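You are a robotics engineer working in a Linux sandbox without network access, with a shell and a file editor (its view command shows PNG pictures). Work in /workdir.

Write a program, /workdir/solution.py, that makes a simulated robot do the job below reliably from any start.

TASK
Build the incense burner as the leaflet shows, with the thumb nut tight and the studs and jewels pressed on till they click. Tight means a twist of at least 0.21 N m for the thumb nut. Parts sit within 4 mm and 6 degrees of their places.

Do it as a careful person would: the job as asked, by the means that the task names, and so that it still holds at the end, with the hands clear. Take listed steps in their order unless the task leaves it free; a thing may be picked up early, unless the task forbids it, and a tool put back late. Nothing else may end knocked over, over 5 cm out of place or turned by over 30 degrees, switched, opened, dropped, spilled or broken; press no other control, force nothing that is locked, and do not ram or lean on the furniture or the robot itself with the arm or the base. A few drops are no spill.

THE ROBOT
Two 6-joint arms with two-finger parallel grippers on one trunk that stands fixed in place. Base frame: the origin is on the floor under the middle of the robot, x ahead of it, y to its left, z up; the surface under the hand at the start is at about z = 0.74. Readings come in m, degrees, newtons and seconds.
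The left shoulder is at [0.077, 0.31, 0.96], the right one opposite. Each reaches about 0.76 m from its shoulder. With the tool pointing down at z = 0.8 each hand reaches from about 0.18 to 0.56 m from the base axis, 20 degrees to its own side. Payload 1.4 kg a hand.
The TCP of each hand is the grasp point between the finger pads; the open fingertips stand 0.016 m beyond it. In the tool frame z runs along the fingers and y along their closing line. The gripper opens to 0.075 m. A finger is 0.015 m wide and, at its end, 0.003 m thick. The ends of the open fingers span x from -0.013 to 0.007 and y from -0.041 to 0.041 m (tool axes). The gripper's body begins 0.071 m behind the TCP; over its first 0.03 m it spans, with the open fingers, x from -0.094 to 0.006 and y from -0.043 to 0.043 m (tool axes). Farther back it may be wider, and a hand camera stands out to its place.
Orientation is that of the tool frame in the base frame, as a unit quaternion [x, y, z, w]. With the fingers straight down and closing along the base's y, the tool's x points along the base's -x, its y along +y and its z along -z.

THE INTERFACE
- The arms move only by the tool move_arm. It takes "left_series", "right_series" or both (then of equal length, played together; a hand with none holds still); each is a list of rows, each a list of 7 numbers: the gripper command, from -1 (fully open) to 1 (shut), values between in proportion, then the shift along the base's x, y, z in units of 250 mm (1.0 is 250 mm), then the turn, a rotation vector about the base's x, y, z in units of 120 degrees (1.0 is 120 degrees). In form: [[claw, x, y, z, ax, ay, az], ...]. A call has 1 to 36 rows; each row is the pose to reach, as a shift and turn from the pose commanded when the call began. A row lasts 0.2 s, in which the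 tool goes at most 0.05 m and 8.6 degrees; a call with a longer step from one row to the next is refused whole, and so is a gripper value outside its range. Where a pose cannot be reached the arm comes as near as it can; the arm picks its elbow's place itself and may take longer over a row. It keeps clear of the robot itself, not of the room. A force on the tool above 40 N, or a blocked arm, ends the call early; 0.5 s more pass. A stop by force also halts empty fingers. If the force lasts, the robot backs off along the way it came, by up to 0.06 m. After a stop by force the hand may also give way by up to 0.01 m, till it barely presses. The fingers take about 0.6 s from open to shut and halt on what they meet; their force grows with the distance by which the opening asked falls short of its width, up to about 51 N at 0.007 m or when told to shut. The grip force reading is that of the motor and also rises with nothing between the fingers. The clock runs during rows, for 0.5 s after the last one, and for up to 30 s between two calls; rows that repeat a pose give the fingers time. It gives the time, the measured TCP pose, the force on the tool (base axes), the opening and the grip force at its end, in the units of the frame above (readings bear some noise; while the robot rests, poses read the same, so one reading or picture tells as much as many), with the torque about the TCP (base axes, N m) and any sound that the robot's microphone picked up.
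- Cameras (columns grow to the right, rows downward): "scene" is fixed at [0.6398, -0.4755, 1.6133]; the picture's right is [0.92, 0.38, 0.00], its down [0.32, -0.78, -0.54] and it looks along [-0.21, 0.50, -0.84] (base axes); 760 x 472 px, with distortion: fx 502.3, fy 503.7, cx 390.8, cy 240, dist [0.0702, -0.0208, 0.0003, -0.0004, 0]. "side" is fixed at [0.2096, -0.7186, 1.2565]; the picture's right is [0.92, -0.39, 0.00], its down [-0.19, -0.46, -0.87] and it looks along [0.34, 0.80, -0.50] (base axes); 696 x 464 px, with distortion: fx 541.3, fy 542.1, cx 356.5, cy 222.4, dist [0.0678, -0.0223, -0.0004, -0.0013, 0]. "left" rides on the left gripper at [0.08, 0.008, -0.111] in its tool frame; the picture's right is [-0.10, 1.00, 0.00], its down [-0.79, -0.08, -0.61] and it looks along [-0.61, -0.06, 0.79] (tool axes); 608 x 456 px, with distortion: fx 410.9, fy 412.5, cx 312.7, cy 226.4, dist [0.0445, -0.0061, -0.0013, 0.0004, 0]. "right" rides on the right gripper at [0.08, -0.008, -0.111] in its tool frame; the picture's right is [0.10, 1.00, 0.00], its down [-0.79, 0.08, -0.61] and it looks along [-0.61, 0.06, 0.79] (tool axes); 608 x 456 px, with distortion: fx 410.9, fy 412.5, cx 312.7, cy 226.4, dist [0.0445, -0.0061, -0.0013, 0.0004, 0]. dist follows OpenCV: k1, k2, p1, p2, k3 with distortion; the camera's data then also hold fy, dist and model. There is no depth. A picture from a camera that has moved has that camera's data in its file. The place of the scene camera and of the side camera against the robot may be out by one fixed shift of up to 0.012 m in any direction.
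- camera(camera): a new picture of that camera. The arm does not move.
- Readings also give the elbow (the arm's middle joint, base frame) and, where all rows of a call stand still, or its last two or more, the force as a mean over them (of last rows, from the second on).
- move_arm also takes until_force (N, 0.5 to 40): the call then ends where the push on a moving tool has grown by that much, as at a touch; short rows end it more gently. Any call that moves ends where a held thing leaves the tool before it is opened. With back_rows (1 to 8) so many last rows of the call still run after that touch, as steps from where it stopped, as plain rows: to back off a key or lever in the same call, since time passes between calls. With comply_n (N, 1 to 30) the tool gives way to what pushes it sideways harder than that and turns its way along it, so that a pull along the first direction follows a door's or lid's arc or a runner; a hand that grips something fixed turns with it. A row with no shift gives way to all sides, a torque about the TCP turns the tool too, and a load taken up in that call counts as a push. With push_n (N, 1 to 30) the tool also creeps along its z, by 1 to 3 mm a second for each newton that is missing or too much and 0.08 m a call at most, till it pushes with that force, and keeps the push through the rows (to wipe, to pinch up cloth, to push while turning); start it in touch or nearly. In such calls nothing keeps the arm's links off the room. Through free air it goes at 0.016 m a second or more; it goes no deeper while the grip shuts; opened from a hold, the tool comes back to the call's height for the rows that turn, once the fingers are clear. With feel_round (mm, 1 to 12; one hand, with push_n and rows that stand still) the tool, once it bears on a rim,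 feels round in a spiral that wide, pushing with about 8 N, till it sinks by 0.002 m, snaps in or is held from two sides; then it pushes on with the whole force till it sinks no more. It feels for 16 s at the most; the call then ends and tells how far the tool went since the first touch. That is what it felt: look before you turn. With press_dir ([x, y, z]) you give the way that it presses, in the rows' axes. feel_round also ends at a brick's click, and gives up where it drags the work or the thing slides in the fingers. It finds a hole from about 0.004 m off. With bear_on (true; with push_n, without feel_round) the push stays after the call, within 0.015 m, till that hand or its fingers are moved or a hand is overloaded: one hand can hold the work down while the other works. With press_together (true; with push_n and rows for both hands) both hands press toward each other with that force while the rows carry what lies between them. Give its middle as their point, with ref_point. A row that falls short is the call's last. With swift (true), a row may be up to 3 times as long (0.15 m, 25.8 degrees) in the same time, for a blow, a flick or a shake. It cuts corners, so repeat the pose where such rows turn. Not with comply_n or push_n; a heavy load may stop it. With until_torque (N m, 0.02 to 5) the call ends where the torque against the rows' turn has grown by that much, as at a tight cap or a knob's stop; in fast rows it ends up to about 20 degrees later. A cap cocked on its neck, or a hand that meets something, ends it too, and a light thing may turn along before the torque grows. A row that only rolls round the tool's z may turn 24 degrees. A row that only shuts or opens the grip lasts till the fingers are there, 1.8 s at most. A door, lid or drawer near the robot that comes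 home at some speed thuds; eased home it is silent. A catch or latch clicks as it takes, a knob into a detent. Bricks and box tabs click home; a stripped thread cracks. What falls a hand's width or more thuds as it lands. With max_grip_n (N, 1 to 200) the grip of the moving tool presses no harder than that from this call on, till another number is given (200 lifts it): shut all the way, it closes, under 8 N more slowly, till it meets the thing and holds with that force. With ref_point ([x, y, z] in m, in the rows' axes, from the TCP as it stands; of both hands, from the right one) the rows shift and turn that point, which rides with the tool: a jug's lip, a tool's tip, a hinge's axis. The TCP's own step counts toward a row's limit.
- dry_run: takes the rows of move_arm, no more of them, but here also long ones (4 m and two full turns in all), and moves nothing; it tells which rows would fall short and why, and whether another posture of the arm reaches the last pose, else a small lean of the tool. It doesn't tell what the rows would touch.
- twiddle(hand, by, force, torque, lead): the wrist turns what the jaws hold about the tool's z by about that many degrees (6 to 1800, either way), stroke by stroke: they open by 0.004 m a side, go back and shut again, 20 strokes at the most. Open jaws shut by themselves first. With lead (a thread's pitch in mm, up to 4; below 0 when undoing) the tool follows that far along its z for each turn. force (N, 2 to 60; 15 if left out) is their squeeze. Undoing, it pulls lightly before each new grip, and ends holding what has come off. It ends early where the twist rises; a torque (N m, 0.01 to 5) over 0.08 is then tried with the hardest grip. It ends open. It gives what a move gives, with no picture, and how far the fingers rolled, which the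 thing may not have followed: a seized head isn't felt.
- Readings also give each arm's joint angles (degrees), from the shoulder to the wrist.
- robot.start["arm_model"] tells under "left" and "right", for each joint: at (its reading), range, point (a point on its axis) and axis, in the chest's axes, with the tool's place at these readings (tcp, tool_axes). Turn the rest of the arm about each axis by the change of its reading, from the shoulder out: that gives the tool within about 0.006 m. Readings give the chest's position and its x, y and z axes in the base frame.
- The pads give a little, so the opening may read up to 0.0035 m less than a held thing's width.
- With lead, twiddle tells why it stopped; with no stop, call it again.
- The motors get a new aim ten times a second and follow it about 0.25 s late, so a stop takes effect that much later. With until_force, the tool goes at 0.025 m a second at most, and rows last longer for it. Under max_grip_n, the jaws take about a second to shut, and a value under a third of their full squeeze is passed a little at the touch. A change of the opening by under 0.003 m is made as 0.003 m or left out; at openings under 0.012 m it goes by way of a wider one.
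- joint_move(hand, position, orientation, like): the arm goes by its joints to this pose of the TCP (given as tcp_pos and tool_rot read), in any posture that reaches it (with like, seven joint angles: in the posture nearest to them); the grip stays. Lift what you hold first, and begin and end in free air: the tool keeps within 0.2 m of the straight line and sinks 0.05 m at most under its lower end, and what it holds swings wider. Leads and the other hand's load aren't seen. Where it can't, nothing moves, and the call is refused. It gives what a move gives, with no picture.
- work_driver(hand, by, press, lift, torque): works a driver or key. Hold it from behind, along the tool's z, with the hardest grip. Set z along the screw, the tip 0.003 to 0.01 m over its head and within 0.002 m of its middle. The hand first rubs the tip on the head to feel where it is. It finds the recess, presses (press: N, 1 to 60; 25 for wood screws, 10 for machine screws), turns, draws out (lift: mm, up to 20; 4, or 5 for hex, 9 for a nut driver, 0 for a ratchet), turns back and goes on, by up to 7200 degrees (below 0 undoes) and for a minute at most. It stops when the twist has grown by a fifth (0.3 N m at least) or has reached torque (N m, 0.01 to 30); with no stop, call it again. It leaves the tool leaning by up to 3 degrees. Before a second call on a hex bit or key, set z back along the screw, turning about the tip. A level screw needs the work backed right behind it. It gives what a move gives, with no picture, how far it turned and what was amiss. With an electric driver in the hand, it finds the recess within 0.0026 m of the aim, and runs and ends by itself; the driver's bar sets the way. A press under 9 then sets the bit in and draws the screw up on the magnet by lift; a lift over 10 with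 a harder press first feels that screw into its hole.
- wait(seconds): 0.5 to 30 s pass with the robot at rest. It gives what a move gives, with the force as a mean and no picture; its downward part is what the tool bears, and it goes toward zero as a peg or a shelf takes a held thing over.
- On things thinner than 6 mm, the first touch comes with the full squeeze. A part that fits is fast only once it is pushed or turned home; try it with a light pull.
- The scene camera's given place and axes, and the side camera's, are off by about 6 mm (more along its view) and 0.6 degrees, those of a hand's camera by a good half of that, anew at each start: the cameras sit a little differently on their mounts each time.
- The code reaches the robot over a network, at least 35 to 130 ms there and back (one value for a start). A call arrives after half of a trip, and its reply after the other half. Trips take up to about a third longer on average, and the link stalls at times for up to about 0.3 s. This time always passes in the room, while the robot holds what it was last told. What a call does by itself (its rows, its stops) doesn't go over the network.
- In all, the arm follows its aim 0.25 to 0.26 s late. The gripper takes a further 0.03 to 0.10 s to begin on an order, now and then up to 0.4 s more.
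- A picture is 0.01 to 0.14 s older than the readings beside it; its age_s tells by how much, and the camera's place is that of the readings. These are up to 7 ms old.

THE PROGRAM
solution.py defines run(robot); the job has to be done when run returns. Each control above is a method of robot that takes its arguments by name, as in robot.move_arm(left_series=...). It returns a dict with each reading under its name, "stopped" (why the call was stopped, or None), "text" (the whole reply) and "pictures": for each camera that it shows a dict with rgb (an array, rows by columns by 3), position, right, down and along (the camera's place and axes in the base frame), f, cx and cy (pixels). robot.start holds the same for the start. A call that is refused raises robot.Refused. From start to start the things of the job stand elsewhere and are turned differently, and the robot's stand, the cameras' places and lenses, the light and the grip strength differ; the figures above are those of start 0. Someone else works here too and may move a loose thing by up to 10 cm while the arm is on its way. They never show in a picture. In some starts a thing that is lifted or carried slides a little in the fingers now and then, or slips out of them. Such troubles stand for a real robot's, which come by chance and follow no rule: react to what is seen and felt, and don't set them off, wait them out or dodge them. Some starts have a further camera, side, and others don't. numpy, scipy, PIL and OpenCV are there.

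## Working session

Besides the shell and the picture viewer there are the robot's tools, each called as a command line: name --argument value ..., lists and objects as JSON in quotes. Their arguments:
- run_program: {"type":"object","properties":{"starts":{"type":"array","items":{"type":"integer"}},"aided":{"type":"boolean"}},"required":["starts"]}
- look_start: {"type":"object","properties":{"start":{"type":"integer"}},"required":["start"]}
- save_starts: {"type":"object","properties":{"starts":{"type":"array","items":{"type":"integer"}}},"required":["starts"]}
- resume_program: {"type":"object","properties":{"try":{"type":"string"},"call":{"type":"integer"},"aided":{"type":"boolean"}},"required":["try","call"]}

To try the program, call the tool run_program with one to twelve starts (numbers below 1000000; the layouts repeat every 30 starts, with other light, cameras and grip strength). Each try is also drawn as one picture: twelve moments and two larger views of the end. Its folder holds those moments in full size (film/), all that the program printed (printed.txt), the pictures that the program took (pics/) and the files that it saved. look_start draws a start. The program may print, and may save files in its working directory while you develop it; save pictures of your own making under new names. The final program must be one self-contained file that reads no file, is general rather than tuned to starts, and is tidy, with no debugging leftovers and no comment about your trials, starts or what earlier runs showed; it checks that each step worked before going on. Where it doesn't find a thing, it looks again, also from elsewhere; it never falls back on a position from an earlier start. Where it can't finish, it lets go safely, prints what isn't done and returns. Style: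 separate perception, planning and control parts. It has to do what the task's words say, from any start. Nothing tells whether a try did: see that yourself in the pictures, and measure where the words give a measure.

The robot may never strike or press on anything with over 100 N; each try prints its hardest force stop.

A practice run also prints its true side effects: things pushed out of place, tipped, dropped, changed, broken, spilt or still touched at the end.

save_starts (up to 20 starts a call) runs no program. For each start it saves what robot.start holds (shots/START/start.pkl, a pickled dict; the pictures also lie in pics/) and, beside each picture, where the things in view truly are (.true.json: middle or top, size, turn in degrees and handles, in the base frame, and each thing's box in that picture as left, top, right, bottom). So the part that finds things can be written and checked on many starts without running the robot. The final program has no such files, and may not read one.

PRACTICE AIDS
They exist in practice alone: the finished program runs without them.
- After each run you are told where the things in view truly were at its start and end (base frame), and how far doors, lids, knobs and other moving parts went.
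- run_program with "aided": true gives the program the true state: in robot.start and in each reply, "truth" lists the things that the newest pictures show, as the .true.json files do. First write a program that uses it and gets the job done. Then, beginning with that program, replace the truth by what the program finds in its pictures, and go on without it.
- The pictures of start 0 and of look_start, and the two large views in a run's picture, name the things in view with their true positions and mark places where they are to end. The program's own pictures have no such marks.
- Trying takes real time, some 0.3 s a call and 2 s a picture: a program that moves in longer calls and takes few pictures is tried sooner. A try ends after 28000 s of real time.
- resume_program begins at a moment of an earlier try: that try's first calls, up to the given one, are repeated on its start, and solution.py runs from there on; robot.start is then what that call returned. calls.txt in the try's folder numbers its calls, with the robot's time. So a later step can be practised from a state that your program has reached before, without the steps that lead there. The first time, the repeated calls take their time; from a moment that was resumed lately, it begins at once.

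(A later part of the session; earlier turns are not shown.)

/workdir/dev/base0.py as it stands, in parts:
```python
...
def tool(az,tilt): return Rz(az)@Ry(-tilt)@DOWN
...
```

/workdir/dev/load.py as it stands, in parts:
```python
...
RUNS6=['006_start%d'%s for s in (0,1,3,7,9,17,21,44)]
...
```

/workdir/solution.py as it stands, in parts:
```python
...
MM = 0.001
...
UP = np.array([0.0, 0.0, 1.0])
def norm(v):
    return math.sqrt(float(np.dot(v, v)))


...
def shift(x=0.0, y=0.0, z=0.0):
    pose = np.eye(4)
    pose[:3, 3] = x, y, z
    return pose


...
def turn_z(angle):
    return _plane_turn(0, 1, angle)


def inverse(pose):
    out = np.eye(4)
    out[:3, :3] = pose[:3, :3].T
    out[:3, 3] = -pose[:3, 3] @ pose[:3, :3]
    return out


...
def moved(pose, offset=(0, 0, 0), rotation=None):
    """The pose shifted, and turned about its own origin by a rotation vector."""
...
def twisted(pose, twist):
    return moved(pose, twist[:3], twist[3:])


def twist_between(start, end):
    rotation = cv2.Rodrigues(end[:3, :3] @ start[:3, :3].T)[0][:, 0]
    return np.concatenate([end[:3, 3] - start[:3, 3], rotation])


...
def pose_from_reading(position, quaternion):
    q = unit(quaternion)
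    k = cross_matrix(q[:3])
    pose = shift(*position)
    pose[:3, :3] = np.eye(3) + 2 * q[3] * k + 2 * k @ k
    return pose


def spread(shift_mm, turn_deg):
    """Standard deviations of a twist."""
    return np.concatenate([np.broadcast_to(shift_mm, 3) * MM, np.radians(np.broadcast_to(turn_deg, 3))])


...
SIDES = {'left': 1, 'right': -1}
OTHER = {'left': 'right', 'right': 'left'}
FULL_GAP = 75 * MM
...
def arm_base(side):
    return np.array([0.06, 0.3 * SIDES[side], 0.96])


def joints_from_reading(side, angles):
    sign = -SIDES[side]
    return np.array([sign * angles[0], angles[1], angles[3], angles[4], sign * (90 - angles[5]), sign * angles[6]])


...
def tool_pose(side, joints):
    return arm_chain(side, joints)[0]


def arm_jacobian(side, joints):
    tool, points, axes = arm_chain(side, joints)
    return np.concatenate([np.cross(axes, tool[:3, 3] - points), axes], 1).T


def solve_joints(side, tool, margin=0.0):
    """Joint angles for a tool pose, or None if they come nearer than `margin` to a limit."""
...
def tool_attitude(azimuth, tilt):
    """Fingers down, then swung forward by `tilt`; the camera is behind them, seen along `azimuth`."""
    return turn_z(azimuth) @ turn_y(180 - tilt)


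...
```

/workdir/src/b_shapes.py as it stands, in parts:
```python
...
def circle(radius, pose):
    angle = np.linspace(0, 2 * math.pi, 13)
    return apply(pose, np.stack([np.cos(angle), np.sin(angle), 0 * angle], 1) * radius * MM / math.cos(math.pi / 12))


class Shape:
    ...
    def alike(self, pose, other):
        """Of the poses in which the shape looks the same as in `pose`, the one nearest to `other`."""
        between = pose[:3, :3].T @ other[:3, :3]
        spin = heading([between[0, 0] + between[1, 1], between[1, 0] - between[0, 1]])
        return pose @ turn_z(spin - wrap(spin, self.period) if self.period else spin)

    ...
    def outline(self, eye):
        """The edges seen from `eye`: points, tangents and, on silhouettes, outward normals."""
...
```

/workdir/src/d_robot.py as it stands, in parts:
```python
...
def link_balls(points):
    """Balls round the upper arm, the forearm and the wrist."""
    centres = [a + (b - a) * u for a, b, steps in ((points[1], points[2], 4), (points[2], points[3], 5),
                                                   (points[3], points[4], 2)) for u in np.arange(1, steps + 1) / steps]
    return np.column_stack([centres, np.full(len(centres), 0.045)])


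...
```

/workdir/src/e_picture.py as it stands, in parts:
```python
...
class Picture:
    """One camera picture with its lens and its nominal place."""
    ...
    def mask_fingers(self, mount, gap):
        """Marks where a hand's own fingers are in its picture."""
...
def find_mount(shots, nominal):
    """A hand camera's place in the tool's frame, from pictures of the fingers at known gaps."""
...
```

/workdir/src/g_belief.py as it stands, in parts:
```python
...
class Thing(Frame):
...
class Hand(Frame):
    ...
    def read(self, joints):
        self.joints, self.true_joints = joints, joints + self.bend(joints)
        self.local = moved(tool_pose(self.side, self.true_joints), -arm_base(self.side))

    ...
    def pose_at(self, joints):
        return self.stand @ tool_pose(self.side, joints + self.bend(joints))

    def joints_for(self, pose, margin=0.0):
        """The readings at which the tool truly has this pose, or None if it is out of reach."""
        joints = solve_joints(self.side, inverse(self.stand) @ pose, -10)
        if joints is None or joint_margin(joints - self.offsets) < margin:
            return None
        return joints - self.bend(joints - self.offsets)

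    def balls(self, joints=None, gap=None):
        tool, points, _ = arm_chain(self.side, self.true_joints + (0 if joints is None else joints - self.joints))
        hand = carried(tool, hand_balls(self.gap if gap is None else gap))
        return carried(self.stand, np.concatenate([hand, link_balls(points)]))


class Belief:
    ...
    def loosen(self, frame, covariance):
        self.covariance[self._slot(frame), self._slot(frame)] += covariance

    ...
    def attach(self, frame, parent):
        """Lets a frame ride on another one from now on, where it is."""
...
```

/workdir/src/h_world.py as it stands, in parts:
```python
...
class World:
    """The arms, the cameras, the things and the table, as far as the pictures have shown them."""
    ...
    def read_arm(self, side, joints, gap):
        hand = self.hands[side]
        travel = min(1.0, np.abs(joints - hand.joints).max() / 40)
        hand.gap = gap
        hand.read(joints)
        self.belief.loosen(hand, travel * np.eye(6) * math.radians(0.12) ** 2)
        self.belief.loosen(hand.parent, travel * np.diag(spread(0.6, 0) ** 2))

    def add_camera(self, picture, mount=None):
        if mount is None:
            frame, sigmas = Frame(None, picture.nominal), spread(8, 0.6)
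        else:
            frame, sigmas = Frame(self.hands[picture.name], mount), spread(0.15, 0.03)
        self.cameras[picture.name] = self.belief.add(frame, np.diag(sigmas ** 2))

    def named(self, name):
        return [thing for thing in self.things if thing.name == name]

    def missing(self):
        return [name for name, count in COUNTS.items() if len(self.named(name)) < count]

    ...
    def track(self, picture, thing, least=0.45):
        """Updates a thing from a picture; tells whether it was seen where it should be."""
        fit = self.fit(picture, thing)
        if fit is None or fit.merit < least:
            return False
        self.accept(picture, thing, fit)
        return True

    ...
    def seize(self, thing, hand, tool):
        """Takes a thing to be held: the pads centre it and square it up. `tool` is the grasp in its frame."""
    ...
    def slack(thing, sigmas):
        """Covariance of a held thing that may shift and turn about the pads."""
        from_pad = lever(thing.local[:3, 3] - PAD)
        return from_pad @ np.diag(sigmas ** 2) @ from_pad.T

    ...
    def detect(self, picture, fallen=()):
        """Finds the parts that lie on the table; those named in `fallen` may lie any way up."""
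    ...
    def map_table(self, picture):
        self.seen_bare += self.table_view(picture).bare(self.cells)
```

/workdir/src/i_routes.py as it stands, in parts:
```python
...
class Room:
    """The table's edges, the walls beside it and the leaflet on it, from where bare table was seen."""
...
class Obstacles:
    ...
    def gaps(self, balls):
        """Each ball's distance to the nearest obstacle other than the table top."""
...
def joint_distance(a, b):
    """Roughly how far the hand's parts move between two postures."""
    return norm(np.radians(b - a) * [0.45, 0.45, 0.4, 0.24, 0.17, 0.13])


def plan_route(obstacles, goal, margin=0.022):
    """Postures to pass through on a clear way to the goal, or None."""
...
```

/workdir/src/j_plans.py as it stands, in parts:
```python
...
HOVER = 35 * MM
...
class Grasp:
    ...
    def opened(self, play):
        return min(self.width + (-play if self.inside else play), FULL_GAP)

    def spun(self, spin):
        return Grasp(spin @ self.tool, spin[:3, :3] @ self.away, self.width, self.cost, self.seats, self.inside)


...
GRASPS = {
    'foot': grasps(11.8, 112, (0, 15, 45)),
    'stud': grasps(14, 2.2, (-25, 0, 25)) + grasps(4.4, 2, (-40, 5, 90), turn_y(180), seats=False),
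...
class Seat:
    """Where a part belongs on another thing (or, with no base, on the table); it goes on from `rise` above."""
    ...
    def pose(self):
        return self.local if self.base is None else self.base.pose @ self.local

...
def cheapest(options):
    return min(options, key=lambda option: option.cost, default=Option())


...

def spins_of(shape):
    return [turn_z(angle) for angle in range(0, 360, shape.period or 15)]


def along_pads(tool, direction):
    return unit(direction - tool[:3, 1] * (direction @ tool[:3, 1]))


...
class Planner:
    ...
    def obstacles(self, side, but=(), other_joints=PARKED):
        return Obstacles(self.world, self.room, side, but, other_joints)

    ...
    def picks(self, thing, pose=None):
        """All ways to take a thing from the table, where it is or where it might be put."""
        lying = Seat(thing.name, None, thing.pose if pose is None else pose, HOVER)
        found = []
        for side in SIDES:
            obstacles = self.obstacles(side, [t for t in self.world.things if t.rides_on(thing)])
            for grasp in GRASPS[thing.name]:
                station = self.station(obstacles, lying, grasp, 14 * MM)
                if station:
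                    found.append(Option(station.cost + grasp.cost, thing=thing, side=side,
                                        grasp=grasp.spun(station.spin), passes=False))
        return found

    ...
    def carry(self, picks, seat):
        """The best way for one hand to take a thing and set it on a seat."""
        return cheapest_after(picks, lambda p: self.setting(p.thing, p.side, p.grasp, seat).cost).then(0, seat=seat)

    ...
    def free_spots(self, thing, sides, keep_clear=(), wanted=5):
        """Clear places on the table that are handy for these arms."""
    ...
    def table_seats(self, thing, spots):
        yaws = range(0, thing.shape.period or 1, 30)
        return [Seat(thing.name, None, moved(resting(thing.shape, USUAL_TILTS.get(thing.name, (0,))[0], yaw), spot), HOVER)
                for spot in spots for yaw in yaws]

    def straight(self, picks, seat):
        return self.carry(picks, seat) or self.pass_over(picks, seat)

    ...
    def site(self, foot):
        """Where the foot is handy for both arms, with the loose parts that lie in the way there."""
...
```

```bash
cd /workdir && cat > dev/t7.py <<'E'
exec(open('dev/load.py').read())
w=pickle.load(open(f'dev/world_{RUNS6[0]}.pkl','rb'));r=Room(w);P=Planner(w,r)
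for h in SIDES: w.read_arm(h,PARKED,.03)
print([w.hands[h].offsets for h in SIDES])
for t in w.things:
    t0=time.time();pk=P.picks(t);print(t.name,t.middle,len(pk),cheapest(pk).cost,time.time()-t0)
t=w.named('jewel')[0];o=P.obstacles('left',[t]);g=GRASPS['jewel'][5];tool=t.pose@g.tool
j=o.hand.joints_for(tool);b=o.hand.balls(j,.03);print(j,o.gaps(b).min(),(b[:,2]-b[:,3]).min(),tool[:3,3]*1000,o.hand.pose_at(j)[:3,3]*1000)
E
python dev/t7.py
```

```text
[array([-0.07,  0.1 , -0.16, -4.04,  2.1 ,  0.27]), array([ 0.32,  0.65, -0.31,  0.02, -1.69,  0.4 ])]Traceback (most recent call last):
  File "/workdir/dev/t7.py", line 6, in <module>
    t0=time.time();pk=P.picks(t);print(t.name,t.middle,len(pk),cheapest(pk).cost,time.time()-t0)
                      ~~~~~~~^^^
  File "/workdir/src/j_plans.py", line 154, in picks
    for grasp in GRASPS[thing.name]:
                 ~~~~~~^^^^^^^^^^^^
KeyError: 'strip'
```

```bash
cd /workdir && sed -i 's/^for t in w.things:/for t in [t for t in w.things if t.name in GRASPS]:/' dev/t7.py && python dev/t7.py
```

```text
[array([-0.07,  0.1 , -0.16, -4.04,  2.1 ,  0.27]), array([ 0.32,  0.65, -0.31,  0.02, -1.69,  0.4 ])]
band [0.47 0.16 0.74] 0 inf 0.26525259017944336
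foot [0.5  0.02 0.82] 0 inf 0.02184891700744629
capital [0.57 0.18 0.75] 0 inf 0.011779546737670898
lid [ 0.63 -0.11  0.77] 0 inf 0.05539965629577637
bead [0.48 0.22 0.76] 0 inf 0.25931406021118164
grate [ 0.33 -0.14  0.75] 0 inf 0.2195422649383545
band [0.39 0.27 0.74] 0 inf 0.26543307304382324
nut [0.4  0.2  0.74] 0 inf 0.16993188858032227
stud [ 0.36 -0.04  0.75] 0 inf 0.13016366958618164
stud [ 0.47 -0.12  0.75] 0 inf 0.5334868431091309
stud [ 0.63 -0.02  0.75] 0 inf 0.17603182792663574
washer [0.47 0.33 0.74] 0 inf 0.19093918800354004
jewel [0.35 0.08 0.75] 0 inf 0.41999292373657227
neck [0.62 0.32 0.75] 0 inf 0.06793951988220215
body [ 0.49 -0.28  0.79] 0 inf 0.05158591270446777
jewel [0.38 0.13 0.75] 0 inf 0.33030056953430176
jewel [ 0.34 -0.28  0.75] 0 inf 0.23640060424804688
jewel [ 0.34 -0.2   0.75] 0 inf 0.2790522575378418
stud [ 0.58 -0.28  0.75] 0 inf 0.10842108726501465
[-32.51  45.4   94.54  44.39  -2.75 -33.18] -0.05178832104962232 0.7433957470545297 [347.67  80.46 758.22] [347.63  80.49 758.22]
```

```bash
cd /workdir && python - <<'E'
p='src/d_robot.py';s=open(p).read()
s=s.replace('''    """Balls round the upper arm, the forearm and the wrist."""
    centres = [a + (b - a) * u for a, b, steps in ((points[1], points[2], 4), (points[2], points[3], 5),
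                                                   (points[3], points[4], 2)) for u in np.arange(1, steps + 1) / steps]
''','''    """Balls round the elbow, the forearm and the wrist."""
    centres = np.concatenate([np.linspace(points[2], points[3], 6), np.linspace(points[3], points[4], 3)[1:]])
''')
open(p,'w').write(s)
E
python dev/t8.py 0 & python dev/t8.py 1; wait
```

```text
006_start1 [0.34 0.02] 0.9 clear band 0.0/l-5 [0.4 0.4] foot 0.5/r25 | stud P5.8/r30 | stud -- pick -- relay -- | stud P5.9/r0 | stud P6.0/l20 | jewel 1.3/l25 | jewel 0.6/l0 | jewel 2.0/r30 | jewel 1.5/r25 | band -- pick 3.6/l40 relay 4.8/l40 | bead 1.3/l-15 | band 0.3/l5 | neck 0.2/l5 | capital 0.6/l15 | washer 0.4/l5 | nut 0.3/l0 | body 0.2/r20 | liner -- pick -- relay -- | grate 1.0/r40 | lid 0.3/r25 5s
006_start0 [ 0.34 -0.01] 1.4 clear stud 9.2/r70 [0.32 0.14] clear jewel 0.0/l0 [0.4  0.42] foot 0.7/l25 | stud P6.0/l-20 | stud P7.8/l5 | stud P8.1/r20 pick 1.3/r20 relay 7.2/r20 | stud P7.6/r45 | jewel 1.8/l30 | jewel 0.6/l0 | jewel 0.7/r5 | jewel 0.6/r0 | band 2.2/l-25 | bead 1.7/l-15 | band 0.6/l10 | neck 1.7/l25 | capital 0.9/l20 | washer 0.6/l10 | nut 1.5/l0 | body 0.2/r20 liner none grate none lid none 6s
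006_start7 [ 0.34 -0.02] 1.2 clear stud 1.8/r15 [0.38 0.2 ] clear jewel 0.1/l5 [0.38 0.32] foot 0.5/l25 | stud P7.0/l0 | stud P6.2/r10 | stud P7.6/r45 | stud P8.1/r20 pick 2.2/r20 relay 7.6/r-25 | jewel 1.7/l30 | jewel 0.5/l0 | jewel 0.6/l0 | jewel 0.6/r0 | band 1.8/l-20 | bead 1.9/l-15 | band 0.5/l10 | neck 0.4/l10 | capital 0.5/l10 | washer -- pick -- relay -- | nut 1.1/l0 | body 0.3/r20 | liner 0.6/r20 | grate 0.2/l20 | lid 0.1/r20 6s
006_start3 [0.33 0.09] 2.3 clear lid 0.0/l15 [0.36 0.26] clear jewel 0.0/l0 [0.34 0.52] clear stud 5.7/l50 [0.28 0.58] foot 0.2/l15 | stud P6.4/l0 | stud P9.2/l30 pick 2.6/l30 relay 9.4/l30 | stud P7.9/l40 | stud P7.3/r0 | jewel 0.9/l15 | jewel 3.6/l40 | jewel 0.8/r0 | jewel 0.8/l10 | band 1.8/l-20 | bead 0.6/l-15 | band 0.1/l0 | neck 1.8/l25 | capital 1.1/l20 | washer 0.4/l5 | nut 0.0/l0 | body 0.3/r20 | liner 1.9/r45 | grate 0.2/r25 | lid 0.1/l20 6s
006_start9 [0.34 0.06] 0.8 clear stud 0.1/r0 [ 0.4  -0.28] foot 0.3/l20 | stud P5.9/r0 | stud P6.1/r5 | stud P6.2/r5 | stud P6.9/r-20 | jewel 1.4/l20 | jewel 3.1/l35 | jewel 0.7/l0 | jewel 1.0/l20 | band 2.3/l-20 | bead 0.7/l-15 | band 0.2/l0 | neck 2.0/l30 | capital 0.5/l15 | washer 0.3/l0 | nut 0.2/l0 | body 1.3/r40 | liner 0.7/r30 | grate 0.2/r25 | lid 0.3/r25 4s
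006_start17 [ 0.34 -0.15] 3.8 clear stud 0.1/r5 [ 0.46 -0.26] clear jewel 0.0/r0 [ 0.4 -0.3] foot 0.6/l30 | stud P6.3/r5 | stud P10.1/l60 pick 6.3/l60 relay 14.1/l60 | stud P6.4/l5 | stud P6.0/l-10 | jewel 0.8/r15 | jewel 1.3/l25 | jewel 2.7/l30 | jewel -- pick 0.6/l15 relay 1.3/l15 | band 3.3/l-30 | bead 2.8/l-30 | band 3.5/l40 | neck 2.0/l30 | capital 1.9/l30 | washer -- pick -- relay -- | nut -- pick 0.0/l5 relay 0.2/l0 | body 0.6/l30 | liner 1.0/r40 | grate 0.2/r15 | lid 0.6/r30 8s
006_start44 [0.34 0.09] 1.9 clear neck 0.0/l-5 [0.42 0.36] clear jewel 0.0/l0 [0.36 0.22] foot 0.3/l20 | stud P5.9/l5 | stud P5.9/l10 | stud P6.4/r15 | stud P7.1/r5 | jewel 1.7/l30 | jewel 0.6/l0 | jewel 0.6/r5 | jewel 0.7/l15 | band 1.1/l-15 | bead 0.7/l-15 | band 0.4/l5 | neck 0.1/l0 | capital 0.1/l5 | washer 0.3/l0 | nut 0.1/l0 | body 0.6/r30 | liner 0.5/r30 | grate 0.3/r30 | lid 0.4/l30 4s
006_start21 [0.25 0.11] 0.8 clear stud 0.5/l0 [0.38 0.1 ] foot 0.3/r15 | stud P9.7/l0 pick 2.4/r0 relay 7.8/r0 | stud P6.1/r5 | stud P9.3/l-40 pick 4.8/l-40 relay 13.0/l-40 | stud P6.3/r5 | jewel 0.4/l5 | jewel 0.9/l-5 | jewel -- pick 0.9/r-20 relay -- | jewel 0.5/r0 | band 0.6/l-15 | bead 0.5/l-15 | band 0.1/l-5 | neck 0.0/l-5 | capital 0.6/l15 | washer 1.7/l25 | nut 0.0/l0 | body 0.2/r20 | liner 0.5/r30 | grate 0.2/r25 | lid 0.1/l15 19s
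```

```bash
cd /workdir && cat > src/k_arms.py <<'E'
# =============================================================================
# Control: the arms
# =============================================================================


class Setback(Exception):
    """Something did not go as planned; the step can be tried again."""


def eased(count):
    u = np.arange(1, count + 1) / count
    return 0.3 * u + 0.7 * u * u * (3 - 2 * u)


class Arms:
    """Turns true poses into rows for the robot, and books its readings and pictures in the world."""

    ROW_SHIFT, ROW_TURN, ROWS = 0.045, math.radians(8), 20

    def __init__(self, robot, world):
        self.robot, self.world = robot, world
        self.read = {}
        self._book(robot.start)
        self.aim = dict(self.read)
        self.gap_asked = {side: hand.gap for side, hand in world.hands.items()}

    def _book(self, reply):
        self.reply = reply
        for side in SIDES:
            self.read[side] = pose_from_reading(reply[f'{side}_tcp_pos'], reply[f'{side}_tool_rot'])
            joints = solve_joints(side, self.read[side], -20)
            if joints is None:
                joints = joints_from_reading(side, reply[f'{side}_joint angles'])
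            self.world.read_arm(side, joints, reply[f'{side}_finger_gap'])

    def _row_share(self, a, b):
        step = twist_between(a, b)
        return max(norm(step[:3]) / self.ROW_SHIFT, norm(step[3:]) / self.ROW_TURN)

    def _spaced(self, pose_at, least=1):
        """Poses along a path given over 0..1, near enough to each other for rows."""
        count = least
        while True:
            poses = [pose_at(u) for u in eased(count)]
            share = max(map(self._row_share, [pose_at(0.0)] + poses, poses))
            if share <= 1:
                return poses
            count = math.ceil(count * share)

    def _toward(self, side, aim, least=1):
        start = self.aim[side]
        twist = twist_between(start, aim)
        return self._spaced(lambda u: twisted(start, u * twist), least)

    def send(self, side, aims, **options):
        claw = float(np.clip(1 - 2 * self.gap_asked[side] / FULL_GAP, -1, 1))
        for first in range(0, len(aims), self.ROWS):
            chunk = aims[first:first + self.ROWS]
            rows = [[claw] + (twist_between(self.aim[side], aim) / spread(250, 120)).tolist() for aim in chunk]
            try:
                self._book(self.robot.move_arm(**{f'{side}_series': rows}, **options))
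            except self.robot.Refused as refusal:
                raise Setback(f'a move was refused ({refusal})') from refusal
            self.aim[side] = chunk[-1]
            if self.reply['stopped']:
                self.aim[side] = self.read[side]
                raise Setback(f'the {side} arm was stopped ({self.reply["stopped"]})')

    def follow(self, side, route):
        """Goes through free air, by way of the postures of a route."""
        start = self.world.hands[side].joints
        self.aim[side], aims = tool_pose(side, start), []
        for a, b in zip([start] + route, route):
            aims += self._spaced(lambda u: tool_pose(side, a + (b - a) * u), 2)
        self.send(side, aims + aims[-1:])

    def joints_for(self, side, pose):
        joints = self.world.hands[side].joints_for(pose, -2)
        if joints is None:
            raise Setback(f'a pose is out of the {side} arm\'s reach')
        return joints

    def nudge(self, side, pose, gain=1.0):
        """Moves the aim in a straight line by what the tool is off a pose."""
        error = twist_between(self.read[side], tool_pose(side, self.joints_for(side, pose)))
        aims = self._toward(side, twisted(self.aim[side], gain * error), 1 + int(norm(error[:3]) / 0.012))
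        self.send(side, aims + aims[-1:])

    def settle(self, side, pose, axis, sideways, lengthways, tries=8):
        """Nudges until the tool rests near enough to a pose, across and along an axis."""
        for attempt in range(tries):
            error = twist_between(self.world.hands[side].pose, pose)
            along = error[:3] @ axis
            if abs(along) < lengthways and norm(error[:3] - along * axis) < sideways and norm(error[3:]) < 0.02:
                break
            self.nudge(side, pose, 0.75 if attempt else 1.0)

    def press(self, side, pose, force, rows=3, hold=2):
        """Aims so that the tool, at that pose, bears on what it touches with this force and no torque."""
        joints = self.joints_for(side, pose)
        torques = arm_jacobian(side, joints)[:3].T @ force
        aims = self._toward(side, tool_pose(side, joints + np.degrees(torques / JOINT_STIFFNESS) + JOINT_SAG * torques), rows)
        self.send(side, aims + aims[-1:] * hold)

    def set_gap(self, side, gap, **options):
        self.gap_asked[side] = gap
        self.send(side, [self.aim[side]] * 2, **options)

    def picture(self, name, data=None):
        picture = Picture(name, data or self.robot.camera(camera=name)['pictures'][name])
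        if name in SIDES:
            known = self.world.cameras.get(name)
            mount = known.local if known else inverse(self.read[name]) @ picture.nominal
            picture.mask_fingers(mount, self.world.hands[name].gap)
        return picture


E
cat > dev/hooks.py <<'E'

# ---------------------------------------------------------------- dev hooks
import pickle,time,sys,traceback,io
np.set_printoptions(precision=1,suppress=True,linewidth=220)
_LOG=open('log.txt','w',buffering=1)
_S=dict(call=0,pic=0,moves=[])
def log(*a): print('[%d]'%_S['call'],*a,file=_LOG)
def say(*a): log('##',*a)
class _Robot:
    def __init__(s,r): s._r=r;s.start=r.start;s.Refused=r.Refused
    def __getattr__(s,n):
        f=getattr(s._r,n)
        def g(**k):
            r=f(**k);_S['call']+=1
            if n!='camera':
                extra=[l for l in r['text'].split('\n') if l and not l.startswith(('t:','left_','right_','chest'))]
                if extra or r['stopped']: log('   TEXT',n,r['stopped'],extra)
            if 'truth' in r: _S['truth']=r['truth']
            return r
        return g
def _wrap(cls,name):
    def deco(f):
        old=getattr(cls,name);setattr(cls,name,lambda s,*a,**k:f(old,s,*a,**k))
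    return deco
def mmdeg(t): return np.r_[t[:3]/MM,np.degrees(t[3:])]
@_wrap(Arms,'send')
def _(old,s,side,aims,**k):
    a0,r0=s.aim[side],s.read[side]
    try: old(s,side,aims,**k)
    finally: _S['moves'].append((side,a0,r0,aims[-1],s.read[side],len(aims),sys._getframe(2).f_code.co_name,s.reply[side+'_force']))
@_wrap(Arms,'nudge')
def _(old,s,side,pose,*a,**k):
    e0=mmdeg(twist_between(pose,s.world.hands[side].pose));old(s,side,pose,*a,**k)
    log('      nudge',side[0],e0[:3],'->',mmdeg(twist_between(pose,s.world.hands[side].pose)),'F',s.reply[side+'_force'])
@_wrap(Arms,'press')
def _(old,s,side,pose,force,*a,**k):
    old(s,side,pose,force,*a,**k)
    log('     press',side[0],force,'->',mmdeg(twist_between(pose,s.world.hands[side].pose)),'F',s.reply[side+'_force'],'gap %.1f'%(s.world.hands[side].gap/MM))
@_wrap(Arms,'set_gap')
def _(old,s,side,gap,**k):
    old(s,side,gap,**k);log('     gap',side[0],'%.1f -> %.1f'%(gap/MM,s.world.hands[side].gap/MM),s.reply[side+'_grasp_force'])
@_wrap(Arms,'picture')
def _(old,s,*a,**k):
    p=old(s,*a,**k);p.call=_S['call'];return p
def overlay(p,fit,name):
    pix=fit.outline.pixels;c=(pix.min(0)+pix.max(0))/2;r=max((pix.max(0)-pix.min(0)).max()/2+12,45)
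    sc=160/r;M=np.array([[sc,0,160-c[0]*sc],[0,sc,160-c[1]*sc]])
    im=cv2.warpAffine((255*(np.clip(p.rgb[...,::-1],0,255)/255.)**.7).astype(np.uint8),M,(320,320),flags=cv2.INTER_CUBIC)
    for u,ok in zip(pix*sc+M[:,2],(np.abs(fit.misses)<1)&(fit.weights>.4)): cv2.circle(im,(int(u[0]*16),int(u[1]*16)),10,(0,255,0) if ok else (0,0,255),-1,cv2.LINE_AA,4)
    if p.name in SIDES: im=im[::-1,::-1].copy()
    cv2.putText(im,'%d %s %s %.2f s%.1f'%(p.call,p.name[0],name,fit.support,fit.surprise),(2,12),0,.45,(0,255,255),1)
    os.makedirs('ov',exist_ok=True);cv2.imwrite('ov/%04d_%s.jpg'%(p.call,name),im)
@_wrap(World,'fit')
def _(old,s,p,t,*a,**k):
    fit=old(s,p,t,*a,**k)
    if fit is None: log('    fit',p.name,t.name,None)
    else:
        pose=t.shape.alike(s.cameras[p.name].pose@fit.pose,t.pose)
        log('    fit',p.name,t.name,'n%d sup %.2f surprise %.1f'%(fit.count,fit.support,fit.surprise),mmdeg(twist_between(t.pose,pose)));overlay(p,fit,t.name)
    return fit
class _P(pickle.Pickler):
    def persistent_id(s,o):
        if isinstance(o,Shape): return ('shape',o.name)
        if isinstance(o,_Robot): return ('robot',0)
        if isinstance(o,type) and globals().get(o.__name__) is o: return ('class',o.__name__)
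def checkpoint(obj,tag):
    os.makedirs('cp',exist_ok=True)
    with open('cp/%04d_%s.pkl'%(_S['call'],tag),'wb') as f: _P(f).dump((obj,_S['call']))
def restore(path,robot=None):
    class U(pickle.Unpickler):
        def persistent_load(s,i): return SHAPES[i[1]] if i[0]=='shape' else robot if i[0]=='robot' else globals()[i[1]]
    obj,_S['call']=U(open(path,'rb')).load();return obj
def run(robot):
    try: experiment(_Robot(robot))
    except Exception: log(traceback.format_exc());print('crashed')
    log('cpu %.0f'%time.process_time());pickle.dump(_S['moves'],open('moves.pkl','wb'))
E
cat > dev/build.sh <<'E'
#!/bin/sh
cd /workdir && cat src/*.py dev/hooks.py "$@" > solution.py && python -m py_compile solution.py
E
chmod +x dev/build.sh
cat > src/l_skills.py <<'E'
# =============================================================================
# Control: looking, picking, passing and laying down
# =============================================================================

SURVEY_VIEWS = [(0.16, 0, 0.98), (0.36, 0, 0.97), (0.36, 35, 0.97), (0.22, 55, 0.98)]  # reach, turn inward, height


class Skills:
    def __init__(self, robot):
        self.world = World()
        self.arms = Arms(robot, self.world)
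        self.planner = Planner(self.world, Room(self.world))
        self.holding = {}

    def go(self, side, joints):
        route = plan_route(self.planner.obstacles(side, other_joints=None), joints)
        if route is None:
            raise Setback(f'there is no clear way for the {side} arm')
        self.arms.follow(side, route)

    def go_to(self, side, pose):
        self.go(side, self.arms.joints_for(side, pose))

    def park(self, side):
        if joint_distance(self.world.hands[side].joints, PARKED) > 0.04:
            self.go(side, PARKED)

    def survey(self):
        world, arms = self.world, self.arms
        shots = {name: arms.picture(name, data) for name, data in arms.robot.start['pictures'].items()}
        for side in SIDES:
            first = shots.pop(side)
            arms.gap_asked[side] = 35 * MM
            arms.follow(side, [PARKED])
            second = arms.picture(side)
            world.add_camera(first, find_mount([(p, p.finger_gap) for p in (first, second)], first.mount))
            arms.set_gap(side, 5 * MM)
        for name, picture in shots.items():
            world.add_camera(picture)
        self.scan('scene')
        for side, sign in SIDES.items():
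            for reach, inward, height in SURVEY_VIEWS:
                pose = shift(*arm_base(side)[:2], height) @ turn_z(-sign * inward) @ shift(reach) @ tool_attitude(0, 0)
                arms.follow(side, [solve_joints(side, pose, -10)])
                self.scan(side)
            arms.follow(side, [PARKED])
        self.planner.room = Room(world)

    def scan(self, name):
        picture = self.arms.picture(name)
        self.world.detect(picture)
        self.world.map_table(picture)

    def look(self, side, *things):
        picture = self.arms.picture(side)
        return [self.world.track(picture, thing) for thing in things]

    def close_on(self, side, thing, grasp, away):
        """From the hover pose, brings the open fingers round a thing and shuts them."""
        arms, hand = self.arms, self.world.hands[side]
        if not self.look(side, thing)[0]:
            raise Setback(f'the {thing.name} is not where it was')
        arms.nudge(side, moved(thing.pose @ grasp.tool, away * 10 * MM))
        self.look(side, thing)
        arms.settle(side, moved(thing.pose @ grasp.tool, away * 10 * MM), away, 3 * MM, 8 * MM)
        arms.settle(side, thing.pose @ grasp.tool, away, 1.8 * MM, 1 * MM)
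        arms.set_gap(side, FULL_GAP if grasp.inside else 0.0)
        if abs(hand.gap - grasp.width) > 4 * MM:
            raise Setback(f'the {thing.name} is not in the fingers')
        self.world.seize(thing, hand, grasp.tool)
        self.holding[side] = grasp

    def back_off(self, side, offset):
        self.arms.nudge(side, moved(self.world.hands[side].pose, offset))

    def pick(self, side, thing, grasp):
        self.park(OTHER[side])
        tool = thing.pose @ grasp.tool
        away = along_pads(tool, UP)
        self.arms.gap_asked[side] = grasp.opened(14 * MM)
        self.go_to(side, moved(tool, away * HOVER))
        self.close_on(side, thing, grasp, away)
        self.back_off(side, away * HOVER)
        self.look(side, thing)

    def held_as(self, side, thing):
        grasp = self.holding[side].spun(np.eye(4))
        grasp.tool = inverse(thing.local)
        return grasp

    def let_go(self, side, thing, onto):
        self.world.belief.attach(thing, onto)
        self.arms.set_gap(side, self.holding.pop(side).opened(8 * MM))

    def pass_over(self, side, thing, seat):
        held, taker = self.held_as(side, thing), OTHER[side]
        meeting = self.planner.meeting(thing, side, held, seat)
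        if not meeting:
            raise Setback(f'the {thing.name} cannot be passed to the {taker} hand')
        self.go_to(side, meeting.giving)
        self.look(side, thing)
        away = thing.pose[:3, :3] @ meeting.grasp.away
        self.arms.gap_asked[taker] = meeting.grasp.opened(14 * MM)
        self.go_to(taker, moved(thing.pose @ meeting.grasp.tool, away * HOVER))
        self.close_on(taker, thing, meeting.grasp, away)
        self.arms.set_gap(side, self.holding.pop(side).opened(6 * MM))
        self.back_off(side, thing.pose[:3, :3] @ held.away * HOVER)
        self.look(taker, thing)
        self.park(side)
        return taker

    def lay_down(self, side, thing, seat):
        setting = self.planner.setting(thing, side, self.held_as(side, thing), seat)
        self.go_to(side, moved(setting.tool, setting.lift))
        self.arms.nudge(side, moved(setting.tool, UP * 4 * MM))
        self.arms.nudge(side, moved(setting.tool, UP * -3 * MM))
        self.let_go(side, thing, None)
        self.back_off(side, setting.lift)
        self.world.lay(thing, thing.pose, 3, 3)
        self.look(side, thing)


E
cat > dev/x1.py <<'E'
def hover(k,side,t,seat,gate):
    s=k.planner.setting(t,side,k.held_as(side,t),seat)
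    k.go_to(side,moved(s.tool,s.lift))
    at=lambda h:seat.pose@shift(z=h*MM)@s.spin@inverse(t.local)
    k.world.belief.loosen(t,k.world.slack(t,spread([.5,.05,.5],[.2,1.5,.2])))
    k.look(side,seat.base,t)
    k.arms.settle(side,at(gate+5),seat.away,1.5*MM,2*MM)
    k.look(side,seat.base,t)
    k.arms.settle(side,at(gate+2.5),seat.away,.7*MM,1.5*MM)
    return at
def where(t,seat): log('   AT',mmdeg(twist_between(np.eye(4),t.shape.alike(inverse(seat.pose)@t.pose,np.eye(4)))))
def experiment(robot):
    k=Skills(robot);k.survey();w=k.world;P=k.planner
    say([(t.name,round(float(t.evidence))) for t in w.things],w.missing());checkpoint(k,'surveyed')
    foot=w.named('foot')[0];s=P.site(foot)
    for t in s.in_the_way:
        pk=P.picks(t);o=cheapest(P.carry(pk,st) for st in P.table_seats(t,P.free_spots(t,[cheapest(pk).side],[Thing(foot.shape,s.pose)],3)))
        say('clear',t.name,o.cost);k.pick(o.side,t,o.grasp);k.lay_down(o.side,t,o.seat)
    o=P.carry(P.picks(foot),Seat('foot',None,s.pose,HOVER*2));say('foot',o.cost)
    k.pick(o.side,foot,o.grasp);k.lay_down(o.side,foot,o.seat);checkpoint(k,'sited')
    for n,L,gate in (('stud',QUARTERS[1]@STUD_SEAT,10),('jewel',QUARTERS[1]@JEWEL_SEAT,5.7)):
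        seat=Seat(n,foot,L,(gate+16)*MM)
        o=cheapest(P.straight(P.picks(t),seat) for t in w.named(n) if t.evidence>4);t=o.thing;side=o.side;say(n,o.cost,side)
        k.pick(side,t,o.grasp)
        if o.passes: side=k.pass_over(side,t,seat)
        at=hover(k,side,t,seat,gate);where(t,seat);checkpoint((k,side,t,seat,at(0)),n)
        for F in (4,12,28,0):
            k.arms.press(side,at(0) if F else w.hands[side].pose,-seat.away*F);where(t,seat)
        k.look(side,foot)
        k.let_go(side,t,foot);k.back_off(side,seat.away*.03);w.belief.loosen(t,np.diag(spread(2,3)**2));k.look(side,foot,t);where(t,seat)
E
sed -i "s/    'foot': grasps(11.8, 112, (0, 15, 45)),/    'foot': grasps(11.8, 122, (0, 15, 45)),/" src/j_plans.py
python - <<'E'
p='/workdir/src/j_plans.py';s=open(p).read()
s=s.replace("""        lying = Seat(thing.name, None, thing.pose if pose is None else pose, HOVER)""","""        lying = Seat(thing.name, None, thing.pose if pose is None else pose, pick_rise(thing))""")
s=s.replace("""def spins_of(shape):""","""def pick_rise(thing):
    return 60 * MM if thing.name == 'foot' else HOVER


def spins_of(shape):""")
open(p,'w').write(s)
p='/workdir/src/l_skills.py';s=open(p).read()
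s=s.replace("self.go_to(side, moved(tool, away * HOVER))","self.go_to(side, moved(tool, away * pick_rise(thing)))")
open(p,'w').write(s)
E
dev/build.sh dev/x1.py
```

```text
(no output)
```

run_program --starts '[9,44]'

```text
start 9: the program ran to its end; ended at 52 s after 27 calls; force stops 0; side effects: none; picture: runs/010_start9/film.png
truly, at the start (base frame, m): burner foot middle [0.532, 0.075, 0.822], turned 72.0 degrees; brass band middle [0.328, 0.464, 0.745], turned -146.0 degrees; turned bead middle [0.425, 0.387, 0.756], turned -173.0 degrees; brass band middle [0.584, 0.482, 0.745], turned 14.0 degrees; flared neck middle [0.656, 0.347, 0.752], turned 65.0 degrees; square capital middle [0.582, 0.231, 0.753], turned -105.0 degrees; thick washer middle [0.439, 0.231, 0.743], turned 123.0 degrees; burner body middle [0.643, -0.101, 0.79], turned -105.0 degrees; brass liner middle [0.605, -0.319, 0.758], turned -39.0 degrees; iron grate middle [0.479, -0.246, 0.75], turned 95.0 degrees; pierced lid middle [0.487, -0.345, 0.766], turned -153.0 degrees; thumb nut middle [0.524, 0.341, 0.747], turned 148.0 degrees; brass corner stud middle [0.488, -0.039, 0.749], turned 180.0 degrees; red jewel middle [0.429, 0.321, 0.746], turned 170.0 degrees; brass corner stud middle [0.398, 0.066, 0.749], turned -49.0 degrees; red jewel middle [0.295, 0.222, 0.746], turned -143.0 degrees
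truly, at the end (base frame, m): burner foot middle [0.532, 0.075, 0.822], turned 72.0 degrees; brass band middle [0.328, 0.464, 0.745], turned -146.0 degrees; turned bead middle [0.425, 0.387, 0.756], turned -173.0 degrees; brass band middle [0.584, 0.482, 0.745], turned 14.0 degrees; flared neck middle [0.656, 0.347, 0.752], turned 65.0 degrees; square capital middle [0.582, 0.231, 0.753], turned -105.0 degrees; thick washer middle [0.439, 0.231, 0.743], turned 123.0 degrees; burner body middle [0.643, -0.101, 0.79], turned -105.0 degrees; brass liner middle [0.605, -0.319, 0.758], turned -39.0 degrees; iron grate middle [0.479, -0.246, 0.75], turned 95.0 degrees; pierced lid middle [0.487, -0.345, 0.766], turned -153.0 degrees; thumb nut middle [0.524, 0.341, 0.747], turned 148.0 degrees; brass corner stud middle [0.488, -0.039, 0.749], turned 180.0 degrees; red jewel middle [0.429, 0.321, 0.746], turned 170.0 degrees; brass corner stud middle [0.398, 0.066, 0.749], turned -49.0 degrees; red jewel middle [0.295, 0.222, 0.746], turned -143.0 degrees
crashed

start 44: the program ran to its end; ended at 187 s after 128 calls; force stops 0; side effects: none; picture: runs/010_start44/film.png
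truly, at the start (base frame, m): burner foot middle [0.5, 0.068, 0.822], turned -90.0 degrees; brass band middle [0.549, 0.289, 0.745], turned -155.0 degrees; turned bead middle [0.319, 0.404, 0.756], turned 169.0 degrees; brass band middle [0.417, 0.266, 0.745], turned 1.0 degrees; flared neck middle [0.359, 0.162, 0.752], turned 53.0 degrees; square capital middle [0.499, 0.47, 0.753], turned 12.0 degrees; thick washer middle [0.489, 0.205, 0.743], turned -5.0 degrees; burner body middle [0.608, -0.087, 0.79], turned -84.0 degrees; brass liner middle [0.503, -0.324, 0.758], turned 79.0 degrees; iron grate middle [0.636, -0.22, 0.75], turned -148.0 degrees; pierced lid middle [0.488, -0.092, 0.766], turned -95.0 degrees; thumb nut middle [0.518, 0.378, 0.747], turned 53.0 degrees; brass corner stud middle [0.469, -0.209, 0.749], turned -178.0 degrees; red jewel middle [0.388, -0.015, 0.746], turned -27.0 degrees; brass corner stud middle [0.653, 0.092, 0.749], turned 51.0 degrees; red jewel middle [0.606, 0.073, 0.746], turned -5.0 degrees
truly, at the end (base frame, m): burner foot middle [0.4, 0.102, 0.822], turned -89.0 degrees; brass band middle [0.549, 0.289, 0.745], turned -155.0 degrees; turned bead middle [0.319, 0.404, 0.756], turned 169.0 degrees; brass band middle [0.417, 0.266, 0.745], turned 1.0 degrees; flared neck middle [0.422, 0.36, 0.752], turned 83.0 degrees; square capital middle [0.499, 0.47, 0.753], turned 12.0 degrees; thick washer middle [0.489, 0.205, 0.743], turned -5.0 degrees; burner body middle [0.608, -0.087, 0.79], turned -84.0 degrees; brass liner middle [0.503, -0.324, 0.758], turned 80.0 degrees; iron grate middle [0.636, -0.22, 0.75], turned -148.0 degrees; pierced lid middle [0.488, -0.092, 0.766], turned -95.0 degrees; thumb nut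 middle [0.518, 0.378, 0.747], turned 53.0 degrees; brass corner stud middle [0.297, 0.144, 0.751], turned -88.0 degrees; red jewel middle [0.388, -0.015, 0.746], turned -27.0 degrees; brass corner stud middle [0.653, 0.092, 0.749], turned 51.0 degrees; red jewel middle [0.606, 0.073, 0.746], turned -5.0 degrees
```

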